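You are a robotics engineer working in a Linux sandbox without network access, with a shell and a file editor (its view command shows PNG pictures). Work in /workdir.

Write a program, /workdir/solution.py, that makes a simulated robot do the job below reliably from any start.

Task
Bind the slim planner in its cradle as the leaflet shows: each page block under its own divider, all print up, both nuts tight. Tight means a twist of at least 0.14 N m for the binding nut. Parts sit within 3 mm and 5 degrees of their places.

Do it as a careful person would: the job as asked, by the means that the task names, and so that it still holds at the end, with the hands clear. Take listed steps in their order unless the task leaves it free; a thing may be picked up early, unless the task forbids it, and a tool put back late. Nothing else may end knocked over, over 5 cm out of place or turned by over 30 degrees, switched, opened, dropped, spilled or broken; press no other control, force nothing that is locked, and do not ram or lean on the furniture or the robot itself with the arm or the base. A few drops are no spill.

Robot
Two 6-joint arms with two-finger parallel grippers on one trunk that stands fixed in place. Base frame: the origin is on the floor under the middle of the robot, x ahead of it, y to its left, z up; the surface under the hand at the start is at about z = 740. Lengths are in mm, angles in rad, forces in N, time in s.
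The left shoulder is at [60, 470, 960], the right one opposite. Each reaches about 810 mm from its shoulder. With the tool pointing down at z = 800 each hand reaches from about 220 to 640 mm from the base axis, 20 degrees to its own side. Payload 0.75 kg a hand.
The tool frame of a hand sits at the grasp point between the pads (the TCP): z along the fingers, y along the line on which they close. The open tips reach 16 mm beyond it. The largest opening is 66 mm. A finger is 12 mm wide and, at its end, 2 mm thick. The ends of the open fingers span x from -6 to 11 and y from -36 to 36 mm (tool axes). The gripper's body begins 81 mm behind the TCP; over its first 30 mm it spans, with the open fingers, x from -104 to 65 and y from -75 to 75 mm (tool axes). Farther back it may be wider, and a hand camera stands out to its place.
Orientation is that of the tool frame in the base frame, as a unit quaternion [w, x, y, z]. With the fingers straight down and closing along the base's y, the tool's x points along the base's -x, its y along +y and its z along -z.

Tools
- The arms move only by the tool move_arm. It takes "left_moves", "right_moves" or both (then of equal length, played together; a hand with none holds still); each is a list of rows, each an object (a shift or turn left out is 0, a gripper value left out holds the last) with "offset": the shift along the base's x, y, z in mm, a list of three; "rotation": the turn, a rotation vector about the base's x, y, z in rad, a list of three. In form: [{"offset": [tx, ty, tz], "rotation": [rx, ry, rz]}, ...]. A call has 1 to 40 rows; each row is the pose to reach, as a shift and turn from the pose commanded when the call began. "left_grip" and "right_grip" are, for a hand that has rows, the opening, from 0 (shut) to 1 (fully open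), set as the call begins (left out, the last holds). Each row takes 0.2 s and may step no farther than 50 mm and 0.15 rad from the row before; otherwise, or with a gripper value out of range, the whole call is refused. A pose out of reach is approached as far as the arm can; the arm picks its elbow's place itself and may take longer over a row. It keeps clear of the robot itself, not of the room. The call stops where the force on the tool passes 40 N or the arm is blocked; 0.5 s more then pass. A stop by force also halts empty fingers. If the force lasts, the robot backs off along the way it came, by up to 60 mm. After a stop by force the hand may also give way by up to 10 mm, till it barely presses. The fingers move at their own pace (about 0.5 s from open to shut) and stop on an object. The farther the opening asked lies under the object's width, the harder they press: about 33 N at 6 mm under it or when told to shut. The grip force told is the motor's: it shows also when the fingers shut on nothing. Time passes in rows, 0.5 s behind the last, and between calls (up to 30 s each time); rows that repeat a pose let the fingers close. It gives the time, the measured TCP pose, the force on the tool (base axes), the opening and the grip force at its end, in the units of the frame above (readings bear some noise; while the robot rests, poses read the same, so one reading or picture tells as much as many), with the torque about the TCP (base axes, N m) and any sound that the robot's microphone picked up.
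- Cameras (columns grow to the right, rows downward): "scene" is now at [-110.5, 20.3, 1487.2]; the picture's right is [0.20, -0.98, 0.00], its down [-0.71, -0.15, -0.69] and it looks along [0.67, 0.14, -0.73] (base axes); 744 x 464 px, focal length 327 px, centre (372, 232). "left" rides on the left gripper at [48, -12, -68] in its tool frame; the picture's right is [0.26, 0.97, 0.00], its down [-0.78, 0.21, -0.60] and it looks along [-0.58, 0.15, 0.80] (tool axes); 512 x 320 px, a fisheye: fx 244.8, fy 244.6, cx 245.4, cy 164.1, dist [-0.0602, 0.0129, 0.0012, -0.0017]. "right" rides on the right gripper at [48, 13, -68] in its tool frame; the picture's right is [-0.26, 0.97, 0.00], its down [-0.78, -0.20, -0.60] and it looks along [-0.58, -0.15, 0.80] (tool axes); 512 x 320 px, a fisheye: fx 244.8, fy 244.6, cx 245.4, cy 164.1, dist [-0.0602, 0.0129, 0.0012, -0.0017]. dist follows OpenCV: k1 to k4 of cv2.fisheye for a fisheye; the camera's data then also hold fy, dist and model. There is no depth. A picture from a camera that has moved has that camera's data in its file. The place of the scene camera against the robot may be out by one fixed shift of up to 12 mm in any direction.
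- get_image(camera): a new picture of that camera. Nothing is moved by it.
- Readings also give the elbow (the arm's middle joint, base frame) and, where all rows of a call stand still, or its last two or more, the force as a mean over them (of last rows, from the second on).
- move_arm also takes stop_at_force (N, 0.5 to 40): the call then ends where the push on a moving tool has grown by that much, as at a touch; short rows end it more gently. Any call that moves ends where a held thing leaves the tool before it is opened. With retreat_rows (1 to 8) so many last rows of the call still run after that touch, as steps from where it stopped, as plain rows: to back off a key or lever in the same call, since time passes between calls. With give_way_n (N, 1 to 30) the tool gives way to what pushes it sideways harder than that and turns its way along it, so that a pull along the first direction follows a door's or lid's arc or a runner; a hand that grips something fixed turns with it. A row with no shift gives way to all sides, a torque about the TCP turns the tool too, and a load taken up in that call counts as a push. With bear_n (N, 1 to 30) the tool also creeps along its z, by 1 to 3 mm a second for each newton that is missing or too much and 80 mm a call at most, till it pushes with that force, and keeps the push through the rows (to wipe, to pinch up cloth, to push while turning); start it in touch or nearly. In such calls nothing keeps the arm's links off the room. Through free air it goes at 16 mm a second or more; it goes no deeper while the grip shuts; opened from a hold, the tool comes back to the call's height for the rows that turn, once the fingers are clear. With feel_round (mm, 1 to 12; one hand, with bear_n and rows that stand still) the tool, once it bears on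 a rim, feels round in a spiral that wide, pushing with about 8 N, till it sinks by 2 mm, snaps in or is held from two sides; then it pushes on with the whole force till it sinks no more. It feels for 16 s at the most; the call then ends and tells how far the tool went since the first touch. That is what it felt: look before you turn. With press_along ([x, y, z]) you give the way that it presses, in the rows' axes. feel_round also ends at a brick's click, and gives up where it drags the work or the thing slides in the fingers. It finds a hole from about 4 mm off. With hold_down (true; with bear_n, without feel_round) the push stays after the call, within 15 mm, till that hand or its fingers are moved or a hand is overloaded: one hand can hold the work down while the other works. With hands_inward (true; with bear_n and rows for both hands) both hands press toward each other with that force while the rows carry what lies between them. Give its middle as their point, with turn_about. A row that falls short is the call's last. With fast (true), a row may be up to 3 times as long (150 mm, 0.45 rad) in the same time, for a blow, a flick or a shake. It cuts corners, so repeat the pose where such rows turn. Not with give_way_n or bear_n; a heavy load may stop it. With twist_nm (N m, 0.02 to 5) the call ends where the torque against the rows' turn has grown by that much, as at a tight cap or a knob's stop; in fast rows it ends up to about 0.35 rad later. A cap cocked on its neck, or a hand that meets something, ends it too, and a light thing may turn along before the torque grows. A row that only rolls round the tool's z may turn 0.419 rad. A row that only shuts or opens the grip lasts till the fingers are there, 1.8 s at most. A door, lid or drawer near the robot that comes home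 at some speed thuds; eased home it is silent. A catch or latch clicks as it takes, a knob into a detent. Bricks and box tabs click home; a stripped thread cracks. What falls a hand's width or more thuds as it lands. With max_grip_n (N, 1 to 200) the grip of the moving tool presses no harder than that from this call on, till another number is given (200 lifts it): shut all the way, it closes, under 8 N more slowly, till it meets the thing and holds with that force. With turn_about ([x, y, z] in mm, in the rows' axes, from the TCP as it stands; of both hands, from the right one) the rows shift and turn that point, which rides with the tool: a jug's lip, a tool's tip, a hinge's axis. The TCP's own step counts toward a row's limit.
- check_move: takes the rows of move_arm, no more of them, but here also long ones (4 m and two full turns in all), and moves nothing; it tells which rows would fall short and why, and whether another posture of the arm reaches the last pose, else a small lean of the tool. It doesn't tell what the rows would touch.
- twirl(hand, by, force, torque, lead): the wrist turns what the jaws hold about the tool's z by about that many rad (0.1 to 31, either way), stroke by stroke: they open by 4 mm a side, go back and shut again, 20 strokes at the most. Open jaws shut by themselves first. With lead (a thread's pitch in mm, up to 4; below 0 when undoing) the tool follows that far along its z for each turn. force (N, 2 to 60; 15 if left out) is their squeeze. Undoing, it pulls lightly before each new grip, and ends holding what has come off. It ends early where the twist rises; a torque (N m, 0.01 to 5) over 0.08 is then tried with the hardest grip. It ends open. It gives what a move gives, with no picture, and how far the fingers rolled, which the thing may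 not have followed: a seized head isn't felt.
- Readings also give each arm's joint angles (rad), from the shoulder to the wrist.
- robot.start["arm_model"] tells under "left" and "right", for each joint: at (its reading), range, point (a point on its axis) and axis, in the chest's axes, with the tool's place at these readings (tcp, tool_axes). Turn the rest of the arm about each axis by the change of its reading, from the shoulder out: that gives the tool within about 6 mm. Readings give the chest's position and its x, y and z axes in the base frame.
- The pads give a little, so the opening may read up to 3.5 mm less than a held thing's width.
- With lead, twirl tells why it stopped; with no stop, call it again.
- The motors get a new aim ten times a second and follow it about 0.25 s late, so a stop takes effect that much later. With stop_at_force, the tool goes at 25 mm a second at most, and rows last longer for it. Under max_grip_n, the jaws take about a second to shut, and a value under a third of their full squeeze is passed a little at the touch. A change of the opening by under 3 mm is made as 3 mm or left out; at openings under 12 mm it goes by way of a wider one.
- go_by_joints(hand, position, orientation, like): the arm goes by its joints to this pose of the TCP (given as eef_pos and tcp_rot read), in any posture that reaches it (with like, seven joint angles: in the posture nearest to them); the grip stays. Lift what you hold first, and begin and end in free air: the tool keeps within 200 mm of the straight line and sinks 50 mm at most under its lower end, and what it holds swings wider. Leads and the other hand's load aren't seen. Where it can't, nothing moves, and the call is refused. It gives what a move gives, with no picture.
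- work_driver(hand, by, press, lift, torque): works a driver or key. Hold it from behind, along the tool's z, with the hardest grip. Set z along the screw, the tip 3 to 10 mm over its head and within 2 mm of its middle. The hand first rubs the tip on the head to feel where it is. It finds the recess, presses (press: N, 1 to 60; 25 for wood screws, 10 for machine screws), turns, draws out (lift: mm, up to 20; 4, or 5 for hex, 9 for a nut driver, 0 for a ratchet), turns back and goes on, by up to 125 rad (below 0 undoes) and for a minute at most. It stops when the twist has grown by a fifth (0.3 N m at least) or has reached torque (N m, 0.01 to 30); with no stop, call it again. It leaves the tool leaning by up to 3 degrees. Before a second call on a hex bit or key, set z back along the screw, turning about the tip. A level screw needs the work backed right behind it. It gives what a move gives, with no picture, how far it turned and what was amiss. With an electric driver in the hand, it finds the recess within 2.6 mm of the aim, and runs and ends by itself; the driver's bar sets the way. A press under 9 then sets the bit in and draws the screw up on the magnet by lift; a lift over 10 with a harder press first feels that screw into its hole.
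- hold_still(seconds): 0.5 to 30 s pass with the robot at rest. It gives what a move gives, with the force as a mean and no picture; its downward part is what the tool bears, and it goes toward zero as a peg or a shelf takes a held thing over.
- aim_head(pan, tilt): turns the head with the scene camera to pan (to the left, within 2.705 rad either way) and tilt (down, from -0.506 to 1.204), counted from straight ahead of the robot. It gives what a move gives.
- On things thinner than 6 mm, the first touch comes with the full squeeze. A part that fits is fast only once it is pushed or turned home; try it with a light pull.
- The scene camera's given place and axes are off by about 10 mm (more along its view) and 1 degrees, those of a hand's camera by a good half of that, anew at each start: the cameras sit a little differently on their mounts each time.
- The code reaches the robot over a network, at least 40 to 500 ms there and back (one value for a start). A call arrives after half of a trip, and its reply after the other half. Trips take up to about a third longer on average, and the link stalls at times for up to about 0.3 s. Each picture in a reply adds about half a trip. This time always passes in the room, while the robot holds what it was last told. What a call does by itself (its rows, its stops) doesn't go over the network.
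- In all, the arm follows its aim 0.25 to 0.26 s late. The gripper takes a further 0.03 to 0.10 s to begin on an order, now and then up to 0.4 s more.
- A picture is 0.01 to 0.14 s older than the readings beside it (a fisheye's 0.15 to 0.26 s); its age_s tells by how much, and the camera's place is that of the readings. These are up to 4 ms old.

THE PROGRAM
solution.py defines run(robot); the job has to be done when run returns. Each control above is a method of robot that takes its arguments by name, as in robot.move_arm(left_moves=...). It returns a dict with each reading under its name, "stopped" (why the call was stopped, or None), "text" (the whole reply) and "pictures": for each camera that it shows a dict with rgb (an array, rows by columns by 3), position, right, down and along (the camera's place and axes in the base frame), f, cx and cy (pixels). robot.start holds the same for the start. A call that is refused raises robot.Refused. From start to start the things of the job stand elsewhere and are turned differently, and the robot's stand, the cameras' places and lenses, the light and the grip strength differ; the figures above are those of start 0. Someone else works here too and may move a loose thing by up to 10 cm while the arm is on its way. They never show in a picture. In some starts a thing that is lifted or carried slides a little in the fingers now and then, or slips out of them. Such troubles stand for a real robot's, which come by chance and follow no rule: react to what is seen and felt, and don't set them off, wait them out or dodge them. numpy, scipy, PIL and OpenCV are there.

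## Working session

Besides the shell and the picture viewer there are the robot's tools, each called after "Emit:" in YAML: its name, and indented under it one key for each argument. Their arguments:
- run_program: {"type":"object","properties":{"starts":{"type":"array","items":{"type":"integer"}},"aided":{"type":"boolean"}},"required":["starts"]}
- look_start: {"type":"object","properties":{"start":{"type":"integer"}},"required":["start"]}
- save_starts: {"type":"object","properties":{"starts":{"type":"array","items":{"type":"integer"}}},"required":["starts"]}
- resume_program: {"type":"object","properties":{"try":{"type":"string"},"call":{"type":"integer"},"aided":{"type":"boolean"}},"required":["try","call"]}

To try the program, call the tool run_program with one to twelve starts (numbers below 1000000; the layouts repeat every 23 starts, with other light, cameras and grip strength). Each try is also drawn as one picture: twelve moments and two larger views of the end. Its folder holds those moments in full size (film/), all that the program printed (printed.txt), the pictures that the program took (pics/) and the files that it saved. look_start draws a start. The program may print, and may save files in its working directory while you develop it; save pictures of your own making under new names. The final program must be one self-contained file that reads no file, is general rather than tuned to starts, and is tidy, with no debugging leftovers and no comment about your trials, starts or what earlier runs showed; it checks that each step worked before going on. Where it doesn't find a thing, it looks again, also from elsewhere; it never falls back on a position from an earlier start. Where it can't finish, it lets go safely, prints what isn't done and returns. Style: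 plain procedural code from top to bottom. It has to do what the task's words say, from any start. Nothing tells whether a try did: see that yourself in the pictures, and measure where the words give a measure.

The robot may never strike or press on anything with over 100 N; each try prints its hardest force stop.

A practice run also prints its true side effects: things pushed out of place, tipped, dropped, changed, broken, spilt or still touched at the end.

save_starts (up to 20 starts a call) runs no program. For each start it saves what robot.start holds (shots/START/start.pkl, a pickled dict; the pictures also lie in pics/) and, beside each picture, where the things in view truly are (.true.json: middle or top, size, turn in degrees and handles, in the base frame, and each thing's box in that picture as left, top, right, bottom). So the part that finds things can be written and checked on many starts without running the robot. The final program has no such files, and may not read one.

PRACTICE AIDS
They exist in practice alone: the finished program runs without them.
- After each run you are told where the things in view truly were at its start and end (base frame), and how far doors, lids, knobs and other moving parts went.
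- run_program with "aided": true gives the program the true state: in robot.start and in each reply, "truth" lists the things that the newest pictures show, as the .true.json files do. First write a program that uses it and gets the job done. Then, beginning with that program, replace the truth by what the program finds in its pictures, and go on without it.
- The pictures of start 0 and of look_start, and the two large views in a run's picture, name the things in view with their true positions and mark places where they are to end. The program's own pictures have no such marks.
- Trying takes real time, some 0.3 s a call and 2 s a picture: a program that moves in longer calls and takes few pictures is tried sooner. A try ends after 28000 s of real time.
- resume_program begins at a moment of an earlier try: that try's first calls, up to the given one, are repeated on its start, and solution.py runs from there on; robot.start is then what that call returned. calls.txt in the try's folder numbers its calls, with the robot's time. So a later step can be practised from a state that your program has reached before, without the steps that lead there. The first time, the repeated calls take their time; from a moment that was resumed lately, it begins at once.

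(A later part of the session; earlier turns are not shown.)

```bash
cd /workdir; grep -n "^def " src/*.py | cut -c1-150
```

```text
src/a_geom.py:23:def shift(x=0.0, y=0.0, z=0.0):
src/a_geom.py:29:def turn(axis, angle):
src/a_geom.py:40:def twist(six):
src/a_geom.py:47:def inverse(pose):
src/a_geom.py:54:def apply(pose, points):
src/a_geom.py:58:def gap(goal, pose):
src/a_geom.py:64:def heading(pose):
src/a_geom.py:68:def same_way(pose, other):
src/a_geom.py:72:def tilt(pose):
src/a_geom.py:76:def level(pose):
src/a_geom.py:81:def at_height(pose, z):
src/a_geom.py:85:def leaning(pitch, roll=0.0):
src/b_arm.py:11:def make_arm(robot, name):
src/b_arm.py:25:def forward(arm, joints):
src/b_arm.py:38:def jacobian(arm, joints, point):
src/b_arm.py:44:def joints_for(arm, tool):
src/b_arm.py:61:def joints_within_reach(arm, tool):
src/b_arm.py:68:def in_reach(arm, tool, spare=0.12):
src/b_arm.py:76:def take_reading(arm, reply):
src/b_arm.py:89:def tool_pose(arm):
src/b_arm.py:93:def friction_lead(arm, joints, way):
src/b_arm.py:100:def order(arm, control, **arguments):
src/b_arm.py:109:def send(arm, aims, **options):
src/b_arm.py:131:def aims_along(arm, path, share=1.0):
src/b_arm.py:138:def follow(arm, path):
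src/b_arm.py:142:def way_to(arm, goal, step):
src/b_arm.py:161:def travel(arm, goal, step=35.0):
src/b_arm.py:165:def nudge(arm, error, point, weight):
src/b_arm.py:179:def move_joints(arm, step):
src/b_arm.py:187:def settle(arm, goal, tolerance, held=np.eye(4), tries=10, on_arc=False):
src/b_arm.py:205:def grip_order(arm, opening, force=200):
src/b_arm.py:209:def set_grip(arm, opening, force=200, wait=3):
src/b_arm.py:214:def jump(arm, goal):
src/c_sight.py:12:def project(view, points):
src/c_sight.py:23:def sample(image, pixels):
src/c_sight.py:27:def colour_map(rgb, colour):
src/c_sight.py:47:def make_view(picture, camera):
src/c_sight.py:55:def look(arm):
src/c_sight.py:64:def mask_fingers(view):
src/c_sight.py:76:def find_edges(view, image, pose, points, along, outward, window, least):
src/c_sight.py:97:def misses(view, pose, points, edges, across):
src/c_sight.py:101:def solve(residuals, start, sigma, soft, rounds=6):
src/c_sight.py:115:def finger_outline(opening):
src/c_sight.py:126:def fit_mount(arm, views):
src/c_sight.py:155:def weigher(information, floor, ceiling):
src/c_sight.py:169:def oblong(left, right, low, high):
src/c_sight.py:176:def make_face(name, colour, size, tab, printed):
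src/c_sight.py:195:def make_sheet(name, colour, size, tab=None):
src/c_sight.py:203:def upper_face(sheet, pose):
src/c_sight.py:208:def leaflet_order():
src/c_sight.py:217:def pattern(sheet, x, y):
src/c_sight.py:234:def search(view, sheet, guess, reach, swing, allowed=None):
src/c_sight.py:259:def contrast(view, sheet):
src/c_sight.py:267:def fit_sheet(view, sheet, guess, sigma, windows=(9, 5, 3, 2)):
src/c_sight.py:297:def covers(thing, places, margin=0.0):
src/c_sight.py:303:def sight(view, sheet, guess, reach, swing, sigma, allowed=None, least=0.7):
src/c_sight.py:313:def facing(view, pose):
src/c_sight.py:319:def shows_print(view, sheet, pose):
src/c_sight.py:327:def see_mat(view, mat):
src/c_sight.py:352:def brass_spots(view, middle, reach, allowed=None):
src/c_sight.py:365:def nut_outline(view, pose):
src/c_sight.py:382:def fit_nut(view, guess, sigma, windows=(4, 2.5, 1.5)):
src/c_sight.py:402:def silhouette(view, pose, margin):
src/c_sight.py:410:def nut_likeness(view, pose, shifts=np.zeros(3)):
src/c_sight.py:425:def see_nut(view, spot, floor):
src/c_sight.py:440:def see_tip(view, tip):
src/c_sight.py:454:def tip_in_bore(view, nut):
src/c_sight.py:465:def calibrate(arms, sheets, sightings):
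src/d_setup.py:11:def resting_pose(arm):
src/d_setup.py:15:def overview(robot, pan=0.0, tilt_down=0.85):
src/d_setup.py:24:def find_board(view):
src/d_setup.py:41:def find_layout(robot, sheets):
src/d_setup.py:56:def study_fingers(arm):
src/d_setup.py:69:def reachable(arm, tool, spare=0.12):
src/d_setup.py:76:def bearing(arm, pose):
src/d_setup.py:81:def viewpoint(arm, pose, pitch, roll, yaw):
src/d_setup.py:87:def survey(arm, sheets):
src/d_setup.py:101:def learn_from(views, arms, sheets):
src/d_setup.py:118:def get_ready(work):
src/e_sheets.py:12:def box(pose, length, width):
src/e_sheets.py:17:def top_sheet(work):
src/e_sheets.py:21:def stack_top(work):
src/e_sheets.py:25:def tip_of(arm, post):
src/e_sheets.py:30:def rest_bars(work):
src/e_sheets.py:34:def obstacles(work, but=None):
src/e_sheets.py:42:def floor_at(work, place):
src/e_sheets.py:49:def note_nuts(work, view):
src/e_sheets.py:61:def finger_points(opening):
src/e_sheets.py:66:def is_clear(tool, opening, things):
src/e_sheets.py:74:def rise(arm, height=TRAVEL_Z):
src/e_sheets.py:79:def hover(work, arm, tool):
src/e_sheets.py:90:def park(arm):
src/e_sheets.py:96:def open_hand(arm, opening):
src/e_sheets.py:101:def close_hand(arm, force):
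src/e_sheets.py:106:def lift_clear(arm):
src/e_sheets.py:117:def let_go(work, arm):
src/e_sheets.py:130:def recover(work, trouble):
src/e_sheets.py:136:def lower_by_shoulder(arm, drop):
src/e_sheets.py:142:def up_the_arc(arm, pose, height):
src/e_sheets.py:158:def seat(work, sheet, planner):
src/e_sheets.py:164:def edge_grips(sheet, room):
src/e_sheets.py:181:def face_grips(sheet):
src/e_sheets.py:188:def by_faces(grip):
src/e_sheets.py:192:def opening_for(sheet, grip):
src/e_sheets.py:196:def ways_to_take(work, sheet, pose, squeeze=0):
src/e_sheets.py:213:def suits_posts(work, arm, sheet, grip, most_roll=0.03):
src/e_sheets.py:220:def free_rests(work, sheet):
src/e_sheets.py:229:def stances(sheet, slope):
src/e_sheets.py:242:def plan_move(work, sheet):
src/e_sheets.py:267:def see_face(view, face, guess, reach, swing, allowed):
src/e_sheets.py:278:def see_lying(view, sheet, guess, reach, swing, allowed=None):
src/e_sheets.py:288:def near_board(work, places):
src/e_sheets.py:294:def head_views(work):
src/e_sheets.py:304:def close_views(work, pose):
src/e_sheets.py:315:def slanted_planes(work):
src/e_sheets.py:322:def likely_places(work, sheet):
src/e_sheets.py:337:def relocate(work, sheet):
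src/e_sheets.py:350:def draw_nearer(work, sheet):
src/e_sheets.py:375:def over_grip(sheet, grip, height):
src/e_sheets.py:382:def approach(work, sheet):
src/e_sheets.py:417:def grips_well(arm, sheet, grip):
src/e_sheets.py:422:def see_held(arm, sheet, held, margin=0.0):
src/e_sheets.py:443:def take(arm, sheet, grip):
src/e_sheets.py:455:def checked_hold(arm, sheet, held, margin=0.0):
src/e_sheets.py:462:def carry(work, arm, sheet, held, tool):
src/e_sheets.py:478:def lay_down(work, sheet, held, plan):
src/e_sheets.py:494:def see_planner(work, arm, guess):
src/e_sheets.py:512:def follow_planner(work, arm):
src/e_sheets.py:525:def start_on_posts(arm, sheet, held, tips):
src/e_sheets.py:544:def lower_on_posts(arm, sheet, held, place):
src/e_sheets.py:561:def thread(work, arm, sheet, held):
src/e_sheets.py:577:def shows_on_stack(work, arm, sheet):
src/e_sheets.py:593:def press_down(work, arm, place):
src/e_sheets.py:610:def is_bound(work, arm, sheet, in_doubt):
src/e_sheets.py:619:def bind_sheet(work, sheet):
src/f_nuts.py:9:def off_posts(work, places):
src/f_nuts.py:14:def loose_spots(work, view, middle, reach):
src/f_nuts.py:28:def nut_near(work, view, middle, reach):
src/f_nuts.py:42:def find_nut(work):
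src/f_nuts.py:55:def nut_grips(nut):
src/f_nuts.py:71:def plan_nut(work, nut):
src/f_nuts.py:87:def room_for(arm, tool, things):
src/f_nuts.py:94:def approach_nut(work):
src/f_nuts.py:118:def checked_nut(arm, held, view):
src/f_nuts.py:131:def take_nut(arm, nut, pitch, tool):
src/f_nuts.py:141:def lay_flat(work, arm, held, pitch):
src/f_nuts.py:160:def dip(arm, held, touch):
src/f_nuts.py:177:def carry_turn(arm, tip):
src/f_nuts.py:181:def start_on_post(work, arm, held, tip):
src/f_nuts.py:204:def nut_on_post(view, tip):
src/f_nuts.py:215:def bare_tip(work, arm, post):
src/f_nuts.py:230:def put_nut_on(work, post):
src/f_nuts.py:256:def turning_pose(arm, nut, angle):
src/f_nuts.py:260:def widest_swing(arm, nut):
src/f_nuts.py:267:def swing_round(arm, nut, start, end, wait=0, **grip):
src/f_nuts.py:276:def twists_on_swing(arm, nut, swing, stops, most=np.inf, **first):
src/f_nuts.py:289:def stroke(arm, nut, swing, idle, carefully):
src/f_nuts.py:304:def screw_down(work, post):
src/g_job.py:5:def prepare(work):
src/g_job.py:14:def tighten(work, post):
src/g_job.py:24:def persist(work, step, *things):
src/g_job.py:34:def bind_planner(work):
src/g_job.py:49:def run(robot):
```

```bash
cd /workdir; cat src/f_nuts.py src/g_job.py
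```

```text
# ---------------------------------------------------------------- putting the nuts on

NUT_OPENING, NUT_GRIP_N, CARRY_PITCH = 31, 22, 0.58
LEAD_IN, BRIGHT_TIP = 5.0, 0.8


def off_posts(work, places):
    posts = apply(work.back.pose, work.back.holes)
    return np.all([np.linalg.norm((places - post)[..., :2], axis=-1) > 6 for post in posts], axis=0)


def loose_spots(work, view, middle, reach):
    """Places near middle at which a view shows what may be a loose nut: on the board, the table or the planner."""
    def beside(places):
        rays = (view.camera[:3, 3] - places) / (view.camera[2, 3] - places[..., 2:])
        hidden = [covers(work.back, places + height * rays, 8) for height in (0, 30, 60)]
        return near_board(work, places) & ~np.any(hidden + [covers(bar, places, 4) for bar in rest_bars(work)], axis=0)

    def on_top(places):
        return covers(work.back, places) & off_posts(work, places)

    return [spot for floor, allowed in ((work.board.pose, beside), (stack_top(work), on_top))
            for spot in brass_spots(view, np.r_[middle[:2], floor[2, 3] + NUT_HEIGHT / 2], reach, allowed)[:4]]


def nut_near(work, view, middle, reach):
    """The pose of a loose nut within reach of middle, with its z pointing up and its x downhill; or None."""
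    see_mat(view, work.board)
    note_nuts(work, view)
    for spot in loose_spots(work, view, middle, reach):
        for floor in dict.fromkeys(floor_at(work, spot + [x, y, 0]) for x, y in ((0, 0), (8, -8), (-8, 8), (8, 8))):
            pose = see_nut(view, spot, floor)
            if pose is not None and off_posts(work, pose[:3, 3]):
                axis = pose[:3, 2] * np.sign(pose[2, 2])
                lean = np.arccos(min(axis[2], 1))
                return shift(*pose[:3, 3]) @ turn('z', np.arctan2(axis[1], axis[0])) @ turn('y', lean * (lean > 0.15))
    return None


def find_nut(work):
    """Looks for a loose nut from the head and then closely; failing that, all over the board from the hands."""
    middle = work.board.pose[:3, 3]
    spots = (spot for view in head_views(work) for spot in loose_spots(work, view, middle, 500))
    all_over = (middle + [x, y, 0] for y in (-360, -240, -120, 120, 240, 360) for x in (-80, 100))
    for spot in itertools.chain(spots, all_over):
        for view in close_views(work, shift(*spot)):
            nut = nut_near(work, view, spot, 90)
            if nut is not None:
                return nut
    raise Trouble('a nut is not to be found')


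def nut_grips(nut):
    """Ways to take a nut across its knurl, as (pitch, mm off its middle, the tool's pose in its axes).

    With a pitch of CARRY_PITCH against its axis it can go straight to a post; with the others it is first laid flat."""
    depth = 13.5 - 0.6 * (NUT_RADIUS * np.sin(tilt(nut)) + NUT_HEIGHT / 2 * (np.cos(tilt(nut)) - 1))
    faces = (np.eye(4), turn('y', np.pi)) if tilt(nut) > 1.2 else (np.eye(4),)
    pitches = CARRY_PITCH, 0.3, 0, -0.3, -0.6, -1.0, 1.0
    for pitch, face, angle in itertools.product(pitches, faces, np.arange(36) * np.pi / 18):
        grip = face @ turn('z', angle) @ leaning(pitch)
        tool = nut @ grip
        if abs(tool[2, 1]) < 0.12 and abs(tool[2, 0]) < 0.6 and tool[2, 2] < 0:
            for aside in (0,) if pitch == CARRY_PITCH else (0, 2.5, -2.5):
                place = shift(2.9 * tool[2, 0] - 3.7 + aside, 0, -0.8 * abs(aside * tool[2, 0]) - depth)
                yield pitch, aside, grip @ place


def plan_nut(work, nut):
    """The arm, pitch and grip to take a nut with: of those with the best pitch, the one that leaves most room."""
    things = [thing for thing in obstacles(work) if np.linalg.norm((thing.pose - nut)[:2, 3]) > 17 or thing.length > 24]
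    things.append(box(work.board.pose @ shift(z=-1), MAT_LENGTH + 2 * BOARD_RIM, MAT_WIDTH + 2 * BOARD_RIM))
    things = [thing for thing in things if not (covers(thing, nut[:3, 3], -3) and thing.pose[2, 3] < nut[2, 3] + 2)]
    for pitch, grips in itertools.groupby(nut_grips(nut), key=lambda way: way[0]):
        ways = [(room_for(arm, nut @ grip, things) - 0.4 * abs(aside), arm, grip)
                for _, aside, grip in grips for arm in work.arms
                if all(in_reach(arm, shift(z=z) @ nut @ grip, 0.08) for z in (0, 30))
                and is_clear(nut @ grip, NUT_OPENING, things)]
        if ways:
            _, arm, grip = max(ways, key=lambda way: way[0])
            return arm, pitch, grip
    raise Trouble('no grip reaches a nut')


def room_for(arm, tool, things):
    """A mark for how much a pose can be missed by, with the fingers still clear and the joints within their range."""
    clear = sum(is_clear(shift(*size * spoke) @ tool, NUT_OPENING, things) for size in (3, 6) for spoke in SPOKES[::7])
    joints = joints_for(arm, tool)
    return clear + 4 * min(np.min(joints - JOINT_LOW), np.min(JOINT_HIGH - joints), 0.4) - 0.3 * abs(joints[3])


def approach_nut(work):
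    """Brings an open hand just over a loose nut, wherever that lies now.

    Gives the arm, the nut's pose, the pitch, and the tool's pose to grip it in."""
    nut = None
    for _ in range(8):
        nut = find_nut(work) if nut is None else nut
        arm, pitch, grip = plan_nut(work, nut)
        tool = nut @ grip
        open_hand(arm, NUT_OPENING + 16)
        hover(work, arm, shift(z=32) @ tool)
        for height in (14, None):
            before, nut = nut, nut_near(work, look(arm), nut[:3, 3], 20)
            if nut is None or np.linalg.norm(nut[:3, 3] - before[:3, 3]) > 8 or abs(nut[:3, 2] @ before[:3, 2]) < 0.98:
                break
            tool = shift(*nut[:3, 3] - before[:3, 3]) @ tool
            if height is None:
                return arm, nut, pitch, tool
            open_hand(arm, NUT_OPENING)
            travel(arm, shift(z=height) @ tool)
            settle(arm, shift(z=height) @ tool, (1.2, 3, 0.02, 0.05))
    raise Trouble('a nut does not stay in place')


def checked_nut(arm, held, view):
    """The pose of the held nut in the tool's axes. Seen along its bore, it shows a tilt only if that is large."""
    guess = tool_pose(arm) @ held
    fit = fit_nut(view, guess, [2, 0.5, 2, 0.001, 0.001, 0.001])
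    if fit.share < 0.85:
        slid = [fit_nut(view, guess @ (shift(x, 0, z) @ turn('y', pitch)), [2, 0.5, 2, 0.02, 0.1, 0.001])
                for pitch in (0, -0.3, 0.3, -0.6, 0.6) for x in (0, -3, 3) for z in (0, -3)]
        fit = max([fit] + slid, key=lambda fit: fit.share)
    if not 15 < arm.opening < 22 or fit.share < 0.5:
        raise Trouble('the nut slipped out')
    return inverse(tool_pose(arm)) @ fit.pose


def take_nut(arm, nut, pitch, tool):
    """Grips the nut under the hand and lifts it. Gives its pose in the tool's axes, its x toward the camera's side."""
    travel(arm, tool)
    settle(arm, tool, (1.0, 0.8, 0.015, 0.05))
    close_hand(arm, NUT_GRIP_N)
    held = shift(*apply(inverse(tool_pose(arm)), nut[:3, 3]) * [1, 0, 1]) @ inverse(leaning(pitch))
    rise(arm, tool_pose(arm)[2, 3] + 25)
    return checked_nut(arm, held, look(arm))


def lay_flat(work, arm, held, pitch):
    """Lays the held nut down flat on a free patch of the board that the arm reaches well."""
    things = obstacles(work) + work.nuts
    places = [work.board.pose[:3, 3] + [x, arm.side * y, 0] for x in (40, 20, 60, 0) for y in (250, 170, 300, 210)]
    for place, angle in itertools.product(places, (0.5, -0.5, 0.9, -0.9)):
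        tool = turn('z', bearing(arm, shift(*place)) + angle + np.pi * (pitch < 0)) @ leaning(np.clip(pitch, -0.6, 0.6))
        rest_tilt = tilt(tool @ held)
        height = NUT_RADIUS * np.sin(rest_tilt) + NUT_HEIGHT / 2 * np.cos(rest_tilt) + 1
        tool = shift(*place + [0, 0, height] - (tool @ held)[:3, 3]) @ tool
        free = not any(covers(thing, place, 24) for thing in things)
        if free and in_reach(arm, tool) and is_clear(tool, NUT_OPENING, things):
            hover(work, arm, shift(z=20) @ tool)
            travel(arm, tool, step=6)
            settle(arm, tool, (3, 1.2, 0.03, 0.1))
            open_hand(arm, NUT_OPENING)
            return rise(arm)
    raise Trouble('there is no room to lay a nut down')


def dip(arm, held, touch):
    """Lines the held nut up over the pose touch and lowers it lightly past that. Gives its hold, and a view of it."""
    above = up_the_arc(arm, touch, 7.5)
    travel(arm, shift(z=16) @ above @ inverse(held), step=8)
    travel(arm, shift(z=2) @ above @ inverse(held), step=4)
    for _ in range(3):
        settle(arm, above, (0.35, 1.5, 0.025, 0.1), held, 25, on_arc=True)
        view = look(arm)
        before, held = held, checked_nut(arm, held, view)
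        slid = np.linalg.norm((tool_pose(arm) @ (held - before))[:2, 3]) > 0.4
        if not slid or tip_in_bore(view, tool_pose(arm) @ held) > BRIGHT_TIP:
            break
    lower_by_shoulder(arm, (tool_pose(arm) @ held - touch)[2, 3] + LEAD_IN + 2)
    view = look(arm)
    return checked_nut(arm, held, view), view


def carry_turn(arm, tip):
    return turn('z', bearing(arm, tip) + 0.45 * arm.side)


def start_on_post(work, arm, held, tip):
    """Dips the held nut over a post, at slightly different places, until the tip is in its bore; then lets go.

    A nut that may be on the post is not taken back to where it came from, as it would lift the planner."""
    for x, y in ((0, 0), (-1.2, 0), (1.2, 0), (0, -1.1), (0, 1.1), (-2.3, 0), (2.3, 0)):
        touch = tip @ carry_turn(arm, tip) @ shift(x, y, NUT_HEIGHT / 2)
        if not in_reach(arm, shift(z=25) @ touch @ inverse(held), 0.06) or not 0.2 < np.pi - tilt(held) < 0.85:
            raise Trouble('the nut has slid in the fingers')
        hover(work, arm, shift(z=30) @ touch @ inverse(held))
        held = checked_nut(arm, held, look(arm))
        source, arm.source = arm.source, None
        held, view = dip(arm, held, touch)
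        nut = tool_pose(arm) @ held
        brightness, off = tip_in_bore(view, nut), (nut - touch)[:3, 3]
        if DEBUG: print('   dip', (x, y), (nut - tip)[:3, 3], round(brightness, 2), held[:3, 3], round(np.degrees(tilt(nut))))
        sunk = -off[2] > np.interp(brightness, (0.4, BRIGHT_TIP), (3.5, 0.8)) and np.hypot(*(nut - tip)[:2, 3]) < 3
        if sunk or brightness > BRIGHT_TIP:
            return open_hand(arm, NUT_OPENING)
        lower_by_shoulder(arm, -12)
        arm.source = source
    raise Trouble('the nut does not go onto the post')


def nut_on_post(view, tip):
    """The middle of the nut that a view shows on a post, or None."""
    guesses = [tip @ shift(x, y, z) for z in (1, -4) for x, y in ((0, 0), (2, 0), (-2, 0), (0, 2), (0, -2))]
    fits = [fit_nut(view, guess, [1.5, 1.5, 2, 0.002, 0.002, 0.001]) for guess in guesses]
    fit = max(fits, key=lambda fit: fit.share)
    off = fit.pose[:3, 3] - tip[:3, 3]
    if DEBUG: print('   on post', off.round(1), round(fit.share, 2), round(nut_likeness(view, fit.pose), 2))
    is_there = fit.share > 0.55 and nut_likeness(view, fit.pose) > 0.3 and np.hypot(*off[:2]) < 4.5
    return shift(*fit.pose[:3, 3]) if is_there else None


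def bare_tip(work, arm, post):
    """The tip of a post as seen from where this hand brings a nut to it, or None if a nut is on it."""
    tip = tip_of(arm, post)
    open_hand(arm, NUT_OPENING + 16)
    for height in (26, 50, 36):
        hover(work, arm, tip @ carry_turn(arm, tip) @ shift(z=height) @ leaning(CARRY_PITCH) @ shift(-2, 0, -13))
        view = look(arm)
        if nut_on_post(view, tip) is not None:
            return None
        if see_tip(view, tip) is not None:
            return see_tip(view, tip)
    follow_planner(work, arm)
    raise Trouble('a post is not to be seen')


def put_nut_on(work, post):
    """Fetches a loose nut and sets it on a post, unless one is there."""
    arm = work.arms[1]
    for _ in range(TRIES):
        try:
            tip, seen_by = bare_tip(work, arm, post), arm
            if tip is None:
                return
            arm, nut, pitch, tool = approach_nut(work)
            if pitch != CARRY_PITCH:
                lay_flat(work, arm, take_nut(arm, nut, pitch, tool), pitch)
            elif arm is seen_by:
                start_on_post(work, arm, take_nut(arm, nut, pitch, tool), tip)
        except Trouble as trouble:
            recover(work, trouble)
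    raise Trouble('a nut could not be put on its post')


# ---------------------------------------------------------------- tightening the nuts
# The far post is beyond the reach of upright fingers. So they lean, and swing round the post with the nut between them.

TURN_PITCH, TURN_POINT = 0.6, (4.5, 0.0, 15.0)
RUN_GRIP_N, TIGHT_GRIP_N = 25, 31
TIGHT_NM, RUN_DOWN = 0.23, 32.0


def turning_pose(arm, nut, angle):
    return nut @ turn('z', bearing(arm, nut) + np.pi + angle) @ leaning(-TURN_PITCH) @ shift(*np.negative(TURN_POINT))


def widest_swing(arm, nut):
    """How far the hand can swing round a nut to either side."""
    return max((swing for swing in np.arange(0, 1.26, 0.05)
                if all(in_reach(arm, turning_pose(arm, nut @ shift(z=z), side * swing), 0.17)
                       for side in (-1, 1) for z in (-6, 20))), default=0)


def swing_round(arm, nut, start, end, wait=0, **grip):
    """Swings the hand round a nut, after waiting some rows for the fingers.

    The aims depend on the nut alone, so swings repeat closely."""
    angles = np.linspace(start, end, int(abs(end - start) / 0.135) + 2)
    path = [joints_within_reach(arm, turning_pose(arm, nut, angle)) for angle in angles]
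    send(arm, [arm.aim] * wait + aims_along(arm, path, 0.83), **grip)


def twists_on_swing(arm, nut, swing, stops, most=np.inf, **first):
    """Swings the hand clockwise round a nut, and reads the twist (N m) about the post at so many stops on the way.

    Ends early at a twist over most. Gives the twists, and the angle at which it ended."""
    twists, angles = [], np.linspace(swing, -swing, stops + 1)
    for start, end in zip(angles, angles[1:]):
        swing_round(arm, nut, start, end, **({} if twists else first))
        twists.append(-np.dot(arm.reply[arm.name + '_wrist_torque'], tool_pose(arm)[:3, 2]) / np.cos(TURN_PITCH))
        if twists[-1] > most:
            break
    return twists, end


def stroke(arm, nut, swing, idle, carefully):
    """Grips the nut and turns it by one swing, bearing down so as not to lift the planner; lets go and swings back.

    A careful stroke ends as soon as the nut is tight. Gives the most twist beyond idle, that of a swing in the air."""
    stops, force = (int(swing / 0.085), TIGHT_GRIP_N) if carefully else (1, RUN_GRIP_N)
    settle(arm, turning_pose(arm, nut, swing), (2.5, 2.5, 0.05, 0.2))
    twists, end = twists_on_swing(arm, shift(z=-2.5) @ nut, swing, stops, idle + TIGHT_NM, wait=4,
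                                  **grip_order(arm, 0, force))
    if DEBUG: print(np.round(100 * (np.array(twists) - idle)).astype(int), arm.opening, end=' ')
    if not 15 < arm.opening < 22:
        raise Trouble('the fingers missed the nut')
    swing_round(arm, nut, end, swing, wait=5 if carefully else 2, **grip_order(arm, NUT_OPENING))
    return max(twists) - idle


def screw_down(work, post):
    """Runs the nut on a post down, and on until two strokes have met a twist well over what counts as tight."""
    arm = max(work.arms, key=lambda arm: widest_swing(arm, tip_of(arm, work.back.holes[1])))
    follow_planner(work, arm)
    tip = tip_of(arm, post)
    swing, nut, twists = widest_swing(arm, tip), shift(z=-2) @ tip, []
    open_hand(arm, NUT_OPENING)
    hover(work, arm, shift(z=20) @ turning_pose(arm, tip, swing))
    idle = np.median(twists_on_swing(arm, shift(z=20) @ tip, swing, 5)[0])
    swing_round(arm, shift(z=20) @ tip, -swing, swing)
    for count in range(int(RUN_DOWN / swing) + 6):
        if count % 2 == 0:
            seen = nut_on_post(look(arm), at_height(nut, tip[2, 3]))
            if seen is not None:
                nut = seen if count == 0 or np.linalg.norm((seen - nut)[:2, 3]) > 3 else at_height(nut, seen[2, 3])
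        if count == 0:
            travel(arm, shift(z=2) @ turning_pose(arm, nut, swing), step=6)
            settle(arm, turning_pose(arm, nut, swing), (1.2, 1.3, 0.025, 0.1), tries=15)
        nearly_down = nut[2, 3] < tip[2, 3] - 3.8 or 2 * swing * count > RUN_DOWN
        twists.append(stroke(arm, nut, swing, idle, count == 0 or nearly_down or max(twists) > 0.7 * TIGHT_NM))
        if DEBUG: print('   stroke', count, round(idle, 2), round(twists[-1], 2), end=';')
        if np.sum(np.greater(twists, TIGHT_NM)) >= 2:
            break
    else:
        raise Trouble('a nut does not get tight')
    seen = nut_on_post(look(arm), at_height(nut, tip[2, 3]))
    rise(arm)
    if (nut if seen is None else seen)[2, 3] > tip[2, 3] - 1.2:
        raise Trouble('a nut binds before it is down on the cover')


# ---------------------------------------------------------------- the job

def prepare(work):
    """Gets to know the place, and has each arm measure the planner for itself."""
    get_ready(work)
    for arm in work.arms:
        arm.planner = see_planner(work, arm, work.back.pose)
        if arm.planner is None:
            raise Trouble('the back cover is not seen in its cradle')


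def tighten(work, post):
    """Screws a nut down; if that fails, makes sure that it is on its post and begins anew."""
    try:
        screw_down(work, post)
    except Trouble as trouble:
        recover(work, trouble)
        put_nut_on(work, post)
        screw_down(work, post)


def persist(work, step, *things):
    """Does a step, and begins it anew up to twice if it goes wrong."""
    for _ in range(2):
        try:
            return step(work, *things)
        except Trouble as trouble:
            recover(work, trouble)
    return step(work, *things)


def bind_planner(work):
    """Does the leaflet's steps in their order, and strikes each off the list of what is left."""
    persist(work, prepare)
    for sheet in list(work.loose):
        bind_sheet(work, sheet)
        work.left.remove(sheet.name)
    posts = work.back.holes[::-1]
    for post in posts:
        put_nut_on(work, post)
    work.left.remove('putting the nuts on')
    for post in [*posts, posts[0]]:
        persist(work, tighten, post)
    work.left.remove('tightening the nuts')


def run(robot):
    arms = [make_arm(robot, name) for name in ('left', 'right')]
    steps = [sheet.name for sheet in leaflet_order()[1:]] + ['putting the nuts on', 'tightening the nuts']
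    work = SimpleNamespace(robot=robot, arms=arms, bound=[], nuts=[], left=steps)
    try:
        bind_planner(work)
        print('The planner is bound.')
    except (Trouble, np.linalg.LinAlgError) as trouble:
        print(f'Stopped: {trouble}. Not done: {", ".join(work.left)}.')
    for arm in work.arms:
        let_go(work, arm)
        try:
            park(arm)
        except Trouble as trouble:
            print(f'The hand stays where it is: {trouble}.')
```

```bash
cd /workdir; sed -n 1,68p runs/056_start115/trace.txt | cut -c1-200; echo; for s in 117 120; do echo == $s; grep -n "stroke\|see_planner\|Trying\|END" runs/056_start$s/trace.txt | cut -c1-190 | tail -32; done
```

```text
   calib 63 0.43 1.27 z 757.9
   calib 62 0.41 1.16 z 757.9
   calib 66 0.37 1.05 z 758.4
  [121] see_planner [-0.51  0.25  0.12  0.    0.    0.02]
  [130] see_planner [-0.25 -0.26  0.7   0.    0.    0.01]
STATE 130 (170s) pink block
  [138] approach right at [ 476. -205.  765.    0.    0.    0.] tip [  6.   0. -10.] faces False rest None
  [159] start_on_posts True [-0.5 -1.  -7.2 -1.2 -0.2 -0.1]
   on stack pink block [0. 0. 0. 0.] 0.87 0.07    touch 0.1
STATE 177 (228s) pink divider
  [187] approach left at [475. 306. 760.   0.   0.   0.] tip [ 6.  0. -6.] faces False rest None
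  [204] start_on_posts True [-0.6  0.5 -5.1  1.1 -0.9 -0.1]
   on stack pink divider [0. 0. 0. 0.] 0.82 0.14    touch 0.6
STATE 221 (304s) yellow block
  [231] approach left at [615. 273. 764.   0.   0.  90.] tip [ -6.   0. -10.] faces False rest (array([474., 306.,   0.]), array([0., 0., 0., 0., 0., 0.]))
  [242] settle failed (1.3, 1.0, 0.015, 0.02) [ 1.54 -2.62 -2.63  0.09 -0.06  0.44]
  [246]  slid [-0.1 -2.9  0.5 -1.4  0.3  0.1] open 50.3
  [255] lay_down 
  [268] approach left at [476. 305. 765.   0.   0.   1.] tip [  6.   0. -10.] faces False rest None
  [286] start_on_posts slid [ 0.1 -0.  -0.2  0.1 -2.   0. ] open 50.3
  [286] start_on_posts True [-0.9  0.6 -7.5  1.4 -1.   0.1]
   on stack yellow block [0. 0. 0. 0.] 0.78 0.02    touch 0.3
STATE 304 (420s) yellow divider
  [313] approach right at [ 476. -115.  759.    0.    0.    0.] tip [13.  0. -6.] faces False rest None
  [336] start_on_posts True [-1.4 -1.  -6.5 -1.3  0.  -0.3]
  [339] lower_on_posts slid [0.2 0.  1.4 0.9 5.  0.2] open 50.3
   on stack yellow divider [0. 0. 0. 0.] 0.9 0.12    touch -0.3
STATE 352 (520s) green block
  [362] approach left at [474. 215. 764.   0.   0.   0.] tip [  6.   0. -10.] faces False rest None
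  [380] start_on_posts True [-1.   1.1 -9.9  1.3  1.1  0. ]
   on stack green block [0. 0. 0. 0.] 0.87 0.01    touch 0.2
STATE 394 (608s) green divider
  [404] approach right at [ 477. -295.  759.    0.    0.    0.] tip [-14.   0.  -6.] faces False rest None
  [424] start_on_posts True [-1.3 -1.2 -6.2 -0.7  0.7 -0.3]
   on stack green divider [-2.   -0.01  0.    0.  ] 0.88 0.12    touch 0.1
STATE 436 (685s) blue block
  [446] approach left at [617.  82. 764.   0.   0.  90.] tip [14. -0. -9.] faces False rest (array([474., 306.,   0.]), array([0., 0., 0., 0., 0., 0.]))
  [457] settle failed (1.3, 1.0, 0.015, 0.02) [ 0.28 -0.15 -1.43  0.98 -0.26 -0.72]
  [461]  slid [-0.9 -1.   3.6 -0.8  0.2 -0.1] open 50.4
  [470] lay_down 
  [482] approach left at [476. 306. 765.   0.   0.  -1.] tip [  6.   0. -10.] faces False rest None
  [503] start_on_posts True [-0.5  0.8 -7.   0.8 -0.9  0.1]
   on stack blue block [0. 0. 0. 0.] 0.84 -0.03    touch -0.4
STATE 515 (860s) blue divider
  [523] approach left at [475. 125. 760.   0.   0.   0.] tip [ 6.  0. -6.] faces False rest None
  [548] start_on_posts True [-1.2  1.  -6.4  1.3 -0.6  0.1]
   on stack blue divider [-0.01  2.    0.    0.  ] 0.8 0.11    touch -0.1
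STATE 559 (950s) front cover
  [571] approach right at [ 621. -107.  760.    0.    0.   90.] tip [-34.   0.  -6.] faces False rest (array([ 476., -115.,    0.]), array([0., 0., 0., 0., 0., 0.]))
  [587] lay_down 
  [595] approach right at [ 475. -115.  760.    0.    0.   -0.] tip [ 6.  0. -6.] faces False rest None
  [622] start_on_posts True [-1.3 -0.6 -6.1 -0.1  1.4 -0.1]
   on stack front cover [0. 0. 0. 0.] 0.78 -0.0    touch -1.0
STATE 633 (1076s) nut 50.0
   on post [-0.7 -0.5 -4.1] 0.33 -0.88
  [647] find_nut [ 576.   -234.89  759.46    0.      0.    -16.52]
  [655] approach_nut right [ 575.48 -234.96  756.77] tilt 0 pitch 0.58 heading -17 j [ 0.58  0.8   1.48 -0.8   0.62 -1.67]
   dip (0, 0) [-0.46 -1.25  2.89] 0.98 [ 1.34  0.19 13.74] 1
   on post [-0.5 -0.6  3.2] 1.0 0.76
STATE 690 (1159s) nut -50.0
   on post [-1.  -0.9 -4.3] 0.29 -1.11
  [705] find_nut [ 671.43 -301.99  758.57    0.      0.    -34.  ]
  [715] approach_nut right [ 670.81 -302.56  756.18] tilt 0 pitch 0.58 heading -4 j [ 0.34  0.91  1.24 -0.48  0.49 -2.38]
   dip (0, 0) [ 0.65 -0.64  2.66] 0.98 [ 1.44  0.25 12.84] 1
   on post [ 0.2 -0.9  3.2] 1.0 0.79
STATE 744 (1222s) screw 50.0
  [754] see_planner [ 0.28 -1.26 -2.67  0.    0.   -0.42]
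   on post [-0.5 -1.1  1.9] 0.88 0.71

== 117
4:  [121] see_planner [-0.22  0.03  1.57  0.    0.    0.  ]
5:  [130] see_planner [-0.22 -0.44  1.12  0.    0.   -0.03]
69:  [789] see_planner [-0.03  0.5  -3.28  0.    0.   -0.27]
71:[ -3  -1   2  -8 -11  -1  -6  12] 18.9    stroke 0 -0.03 0.12;[-4] 19.1    stroke 1 -0.03 -0.04;   on post [-0.1 -0.8  0.3] 0.93 0.74
72:[-1] 18.9    stroke 2 -0.03 -0.01;[-4] 17.7    stroke 3 -0.03 -0.04;   on post [-0.9 -0.4  0.4] 0.88 0.76
73:[-6] 17.7    stroke 4 -0.03 -0.06;[-3] 17.7    stroke 5 -0.03 -0.03;   on post [-0.  -1.5 -0.1] 0.97 0.78
74:[-1] 17.7    stroke 6 -0.03 -0.01;[-1] 17.7    stroke 7 -0.03 -0.01;   on post [-0.7 -1.  -0.6] 0.92 0.77
75:[4] 17.7    stroke 8 -0.03 0.04;[9] 17.7    stroke 9 -0.03 0.09;   on post [ 1.5 -1.  -1.6] 0.73 0.75
76:[-7] 17.7    stroke 10 -0.03 -0.07;[0] 17.7    stroke 11 -0.03 -0.0;   on post [ 0.5 -0.7 -1.8] 0.88 0.75
77:[-6] 17.7    stroke 12 -0.03 -0.06;[-8] 17.7    stroke 13 -0.03 -0.08;   on post [ 0.4 -0.9 -2.2] 0.88 0.7
78:[-6] 17.7    stroke 14 -0.03 -0.06;[0] 17.7    stroke 15 -0.03 0.0;   on post [ 0.5 -1.2 -2.2] 0.87 0.73
79:[-6] 17.7    stroke 16 -0.03 -0.06;[-4] 17.7    stroke 17 -0.03 -0.04;   on post [ 0.6 -1.2 -2.9] 0.82 0.71
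80:[-4] 17.7    stroke 18 -0.03 -0.04;[-5] 17.7    stroke 19 -0.03 -0.05;   on post [ 0.7 -0.7 -3.4] 0.77 0.73
81:[7] 17.7    stroke 20 -0.03 0.07;[-3] 17.7    stroke 21 -0.03 -0.03;   on post [ 0.8 -1.4 -3.4] 0.77 0.64
82:[-2 -7 -6 -8 -3  0  4  6] 17.7    stroke 22 -0.03 0.06;[-3  0 -2 -3 -6  3  2  6] 17.7    stroke 23 -0.03 0.06;   on post [ 1.1 -0.7 -4.1] 0.75 0.58
83:[-4  0 15 23] 17.7    stroke 24 -0.03 0.23;[24] 17.9    stroke 25 -0.03 0.24;   on post [ 0.4 -1.2 -4. ] 0.78 0.6
85:  [916] see_planner [ 0.32  0.11 -2.93  0.    0.   -0.44]
87:[ 9 12  4  0 -8 -1 -4 -1 -5  4 -4  9 13 14] 17.7    stroke 0 -0.03 0.14;[6] 17.7    stroke 1 -0.03 0.06;   on post [-0.7 -0.6 -0.4] 0.88 0.82
88:[8] 17.7    stroke 2 -0.03 0.08;[11] 17.7    stroke 3 -0.03 0.11;   on post [ 0.1 -0.6 -1.2] 0.85 0.87
89:[9] 17.7    stroke 4 -0.03 0.09;[7] 17.7    stroke 5 -0.03 0.07;   on post [-0.3 -0.5 -2. ] 0.9 0.82
90:[10] 17.7    stroke 6 -0.03 0.1;[7] 17.7    stroke 7 -0.03 0.07;   on post [ 0.7 -0.6 -2.7] 0.88 0.82
91:[8] 17.7    stroke 8 -0.03 0.08;[3] 17.7    stroke 9 -0.03 0.03;   on post [ 0.2 -0.1 -3.3] 0.88 0.82
92:[13] 17.7    stroke 10 -0.03 0.13;[16] 17.7    stroke 11 -0.03 0.16;   on post [ 0.2 -1.1 -3.6] 0.9 0.74
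93:[9] 17.7    stroke 12 -0.03 0.09;[  6   2   1   2  -6  -8   0 -10 -12  -6  -7   7   0  11] 17.7    stroke 13 -0.03 0.11;   on post [-0.1 -0.6 -4.3] 0.83 0.74
94:[ 9  2  1  2  6 -5 -9 -4 -7  5  6 12 11  9] 17.7    stroke 14 -0.03 0.12;[10  6  2  0  5  0 -4  1 -8  2  0  8 14 19] 17.5    stroke 15 -0.03 0.19;   on post [ 1.1 -1.3 -4.8] 0.78 0.62
95:[19 25] 17.7    stroke 16 -0.03 0.25;[ 6 26] 17.7    stroke 17 -0.03 0.26;   on post [ 0.6 -0.6 -4.8] 0.82 0.62
97:  [1077] see_planner [ 0.75 -0.58 -2.86  0.    0.   -0.35]
99:[23] 17.7    stroke 0 -0.0 0.23;[31] 17.7    stroke 1 -0.0 0.31;   on post [-0.4  0.2 -4.1] 0.7 0.65
102:END calls 1106 rss 210 cpu 61 wall 4141 recoveries 0
== 120
4:  [121] see_planner [-0.51  0.29  1.38  0.    0.   -0.07]
5:  [130] see_planner [-0.11 -0.32  1.14  0.    0.    0.07]
37:[460] Trying again: the left arm did not get through: stopped in row 3 (left hand): the held thing left the tool; the commanded pose is now the measured one.
68:  [796] see_planner [-0.31 -0.   -3.15  0.    0.   -0.03]
70:[ 3  2  6 -1 -4  4  6  3 10] 18.8    stroke 0 -0.02 0.1;[0] 18.5    stroke 1 -0.02 0.0;   on post [-0.5  0.2 -0.1] 0.93 0.81
71:[-1] 17.9    stroke 2 -0.02 -0.01;[-4] 17.6    stroke 3 -0.02 -0.04;   on post [ 0.5  0.5 -0.6] 0.98 0.76
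72:[0] 17.6    stroke 4 -0.02 -0.0;[0] 17.6    stroke 5 -0.02 -0.0;   on post [ 0.6 -0.1 -0.5] 0.92 0.76
73:[-4] 17.6    stroke 6 -0.02 -0.04;[2] 17.6    stroke 7 -0.02 0.02;   on post [ 1.1 -0.1 -1.4] 0.95 0.77
74:[2] 17.6    stroke 8 -0.02 0.02;[-3] 17.6    stroke 9 -0.02 -0.03;   on post [ 1.4 -0.7 -1.7] 0.95 0.78
75:[-3] 17.6    stroke 10 -0.02 -0.03;[-5] 17.6    stroke 11 -0.02 -0.05;   on post [ 1.9 -0.7 -2.3] 0.9 0.76
76:[1] 17.6    stroke 12 -0.02 0.01;[-2] 17.6    stroke 13 -0.02 -0.02;   on post [ 1.8 -1.  -2.4] 0.93 0.83
77:[-3] 17.6    stroke 14 -0.02 -0.03;[5] 17.6    stroke 15 -0.02 0.05;   on post [ 2.3 -1.2 -3.1] 0.9 0.78
78:[2] 17.6    stroke 16 -0.02 0.02;[-3] 17.6    stroke 17 -0.02 -0.03;   on post [ 2.1 -1.  -3.5] 0.9 0.81
79:[0] 17.6    stroke 18 -0.02 0.0;[-2] 17.6    stroke 19 -0.02 -0.02;   on post [ 2.3 -1.  -3.9] 0.87 0.75
80:[ 0 -1 -4  3 -5  0 -3 -3  9] 17.6    stroke 20 -0.02 0.09;[ 0  3  6 -4 -9  2  7  1 -1] 17.6    stroke 21 -0.02 0.07;   on post [ 1.6 -0.8 -4.1] 0.92 0.7
81:[-4  1  2 -6 -5  2 -5  8  8] 17.6    stroke 22 -0.02 0.08;[ 1  5  5  3 -2  7 12 20 30] 17.9    stroke 23 -0.02 0.3;   on post [ 1.8 -0.9 -4.8] 0.92 0.67
82:[27] 17.9    stroke 24 -0.02 0.27;   on post [ 1.4 -0.6 -4.7] 0.87 0.67
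84:  [937] see_planner [ 2.5  -0.37 -2.99  0.    0.   -0.26]
86:[ 4  5  2  1  1 -2 -5 -9 -5 -1  7  7 14  9] 17.6    stroke 0 -0.01 0.14;[4] 17.9    stroke 1 -0.01 0.04;   on post [-0.7 -0.1 -0.1] 0.98 0.83
87:[1] 17.6    stroke 2 -0.01 0.01;[-1] 17.6    stroke 3 -0.01 -0.01;   on post [-0.3 -0.2 -0.8] 0.97 0.86
88:[7] 17.9    stroke 4 -0.01 0.07;[-1] 17.6    stroke 5 -0.01 -0.01;   on post [-0.7 -0.2 -1.5] 0.97 0.83
89:[9] 17.6    stroke 6 -0.01 0.09;[3] 17.6    stroke 7 -0.01 0.03;   on post [-0.1 -0.  -2. ] 0.88 0.88
90:[3] 17.6    stroke 8 -0.01 0.03;[-1] 17.6    stroke 9 -0.01 -0.01;   on post [-0.1  0.  -2.8] 0.93 0.8
91:[1] 17.6    stroke 10 -0.01 0.01;[4] 17.6    stroke 11 -0.01 0.04;   on post [-0.6  0.  -3.4] 0.85 0.8
92:[2] 17.6    stroke 12 -0.01 0.02;[-3  3 -5 -5  4 -1 -9 -8 -9  2 -7 17  8  8] 17.6    stroke 13 -0.01 0.17;   on post [ 0.2  0.  -3.7] 0.88 0.71
93:[  2  11  -2  -3  -3  -1 -13 -13 -15   0  -2   2   3   8] 17.6    stroke 14 -0.01 0.11;[  2   6  -3  -4  -4   1  -5 -11   3   0   4   7  12  23] 17.6    stroke 15 -0.01 0.23;   on post [ 
94:[18 29] 17.9    stroke 16 -0.01 0.29;   on post [ 0.8 -0.8 -4.9] 0.83 0.63
96:  [1099] see_planner [ 0.12 -0.96 -3.05  0.    0.    0.05]
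98:[22 19 14  4 -4 41] 17.9    stroke 0 -0.02 0.41;[-12  24] 17.9    stroke 1 -0.02 0.24;   on post [ 0.4  0.2 -4.6] 0.75 0.65
101:END calls 1132 rss 209 cpu 61 wall 4197 recoveries 1
```

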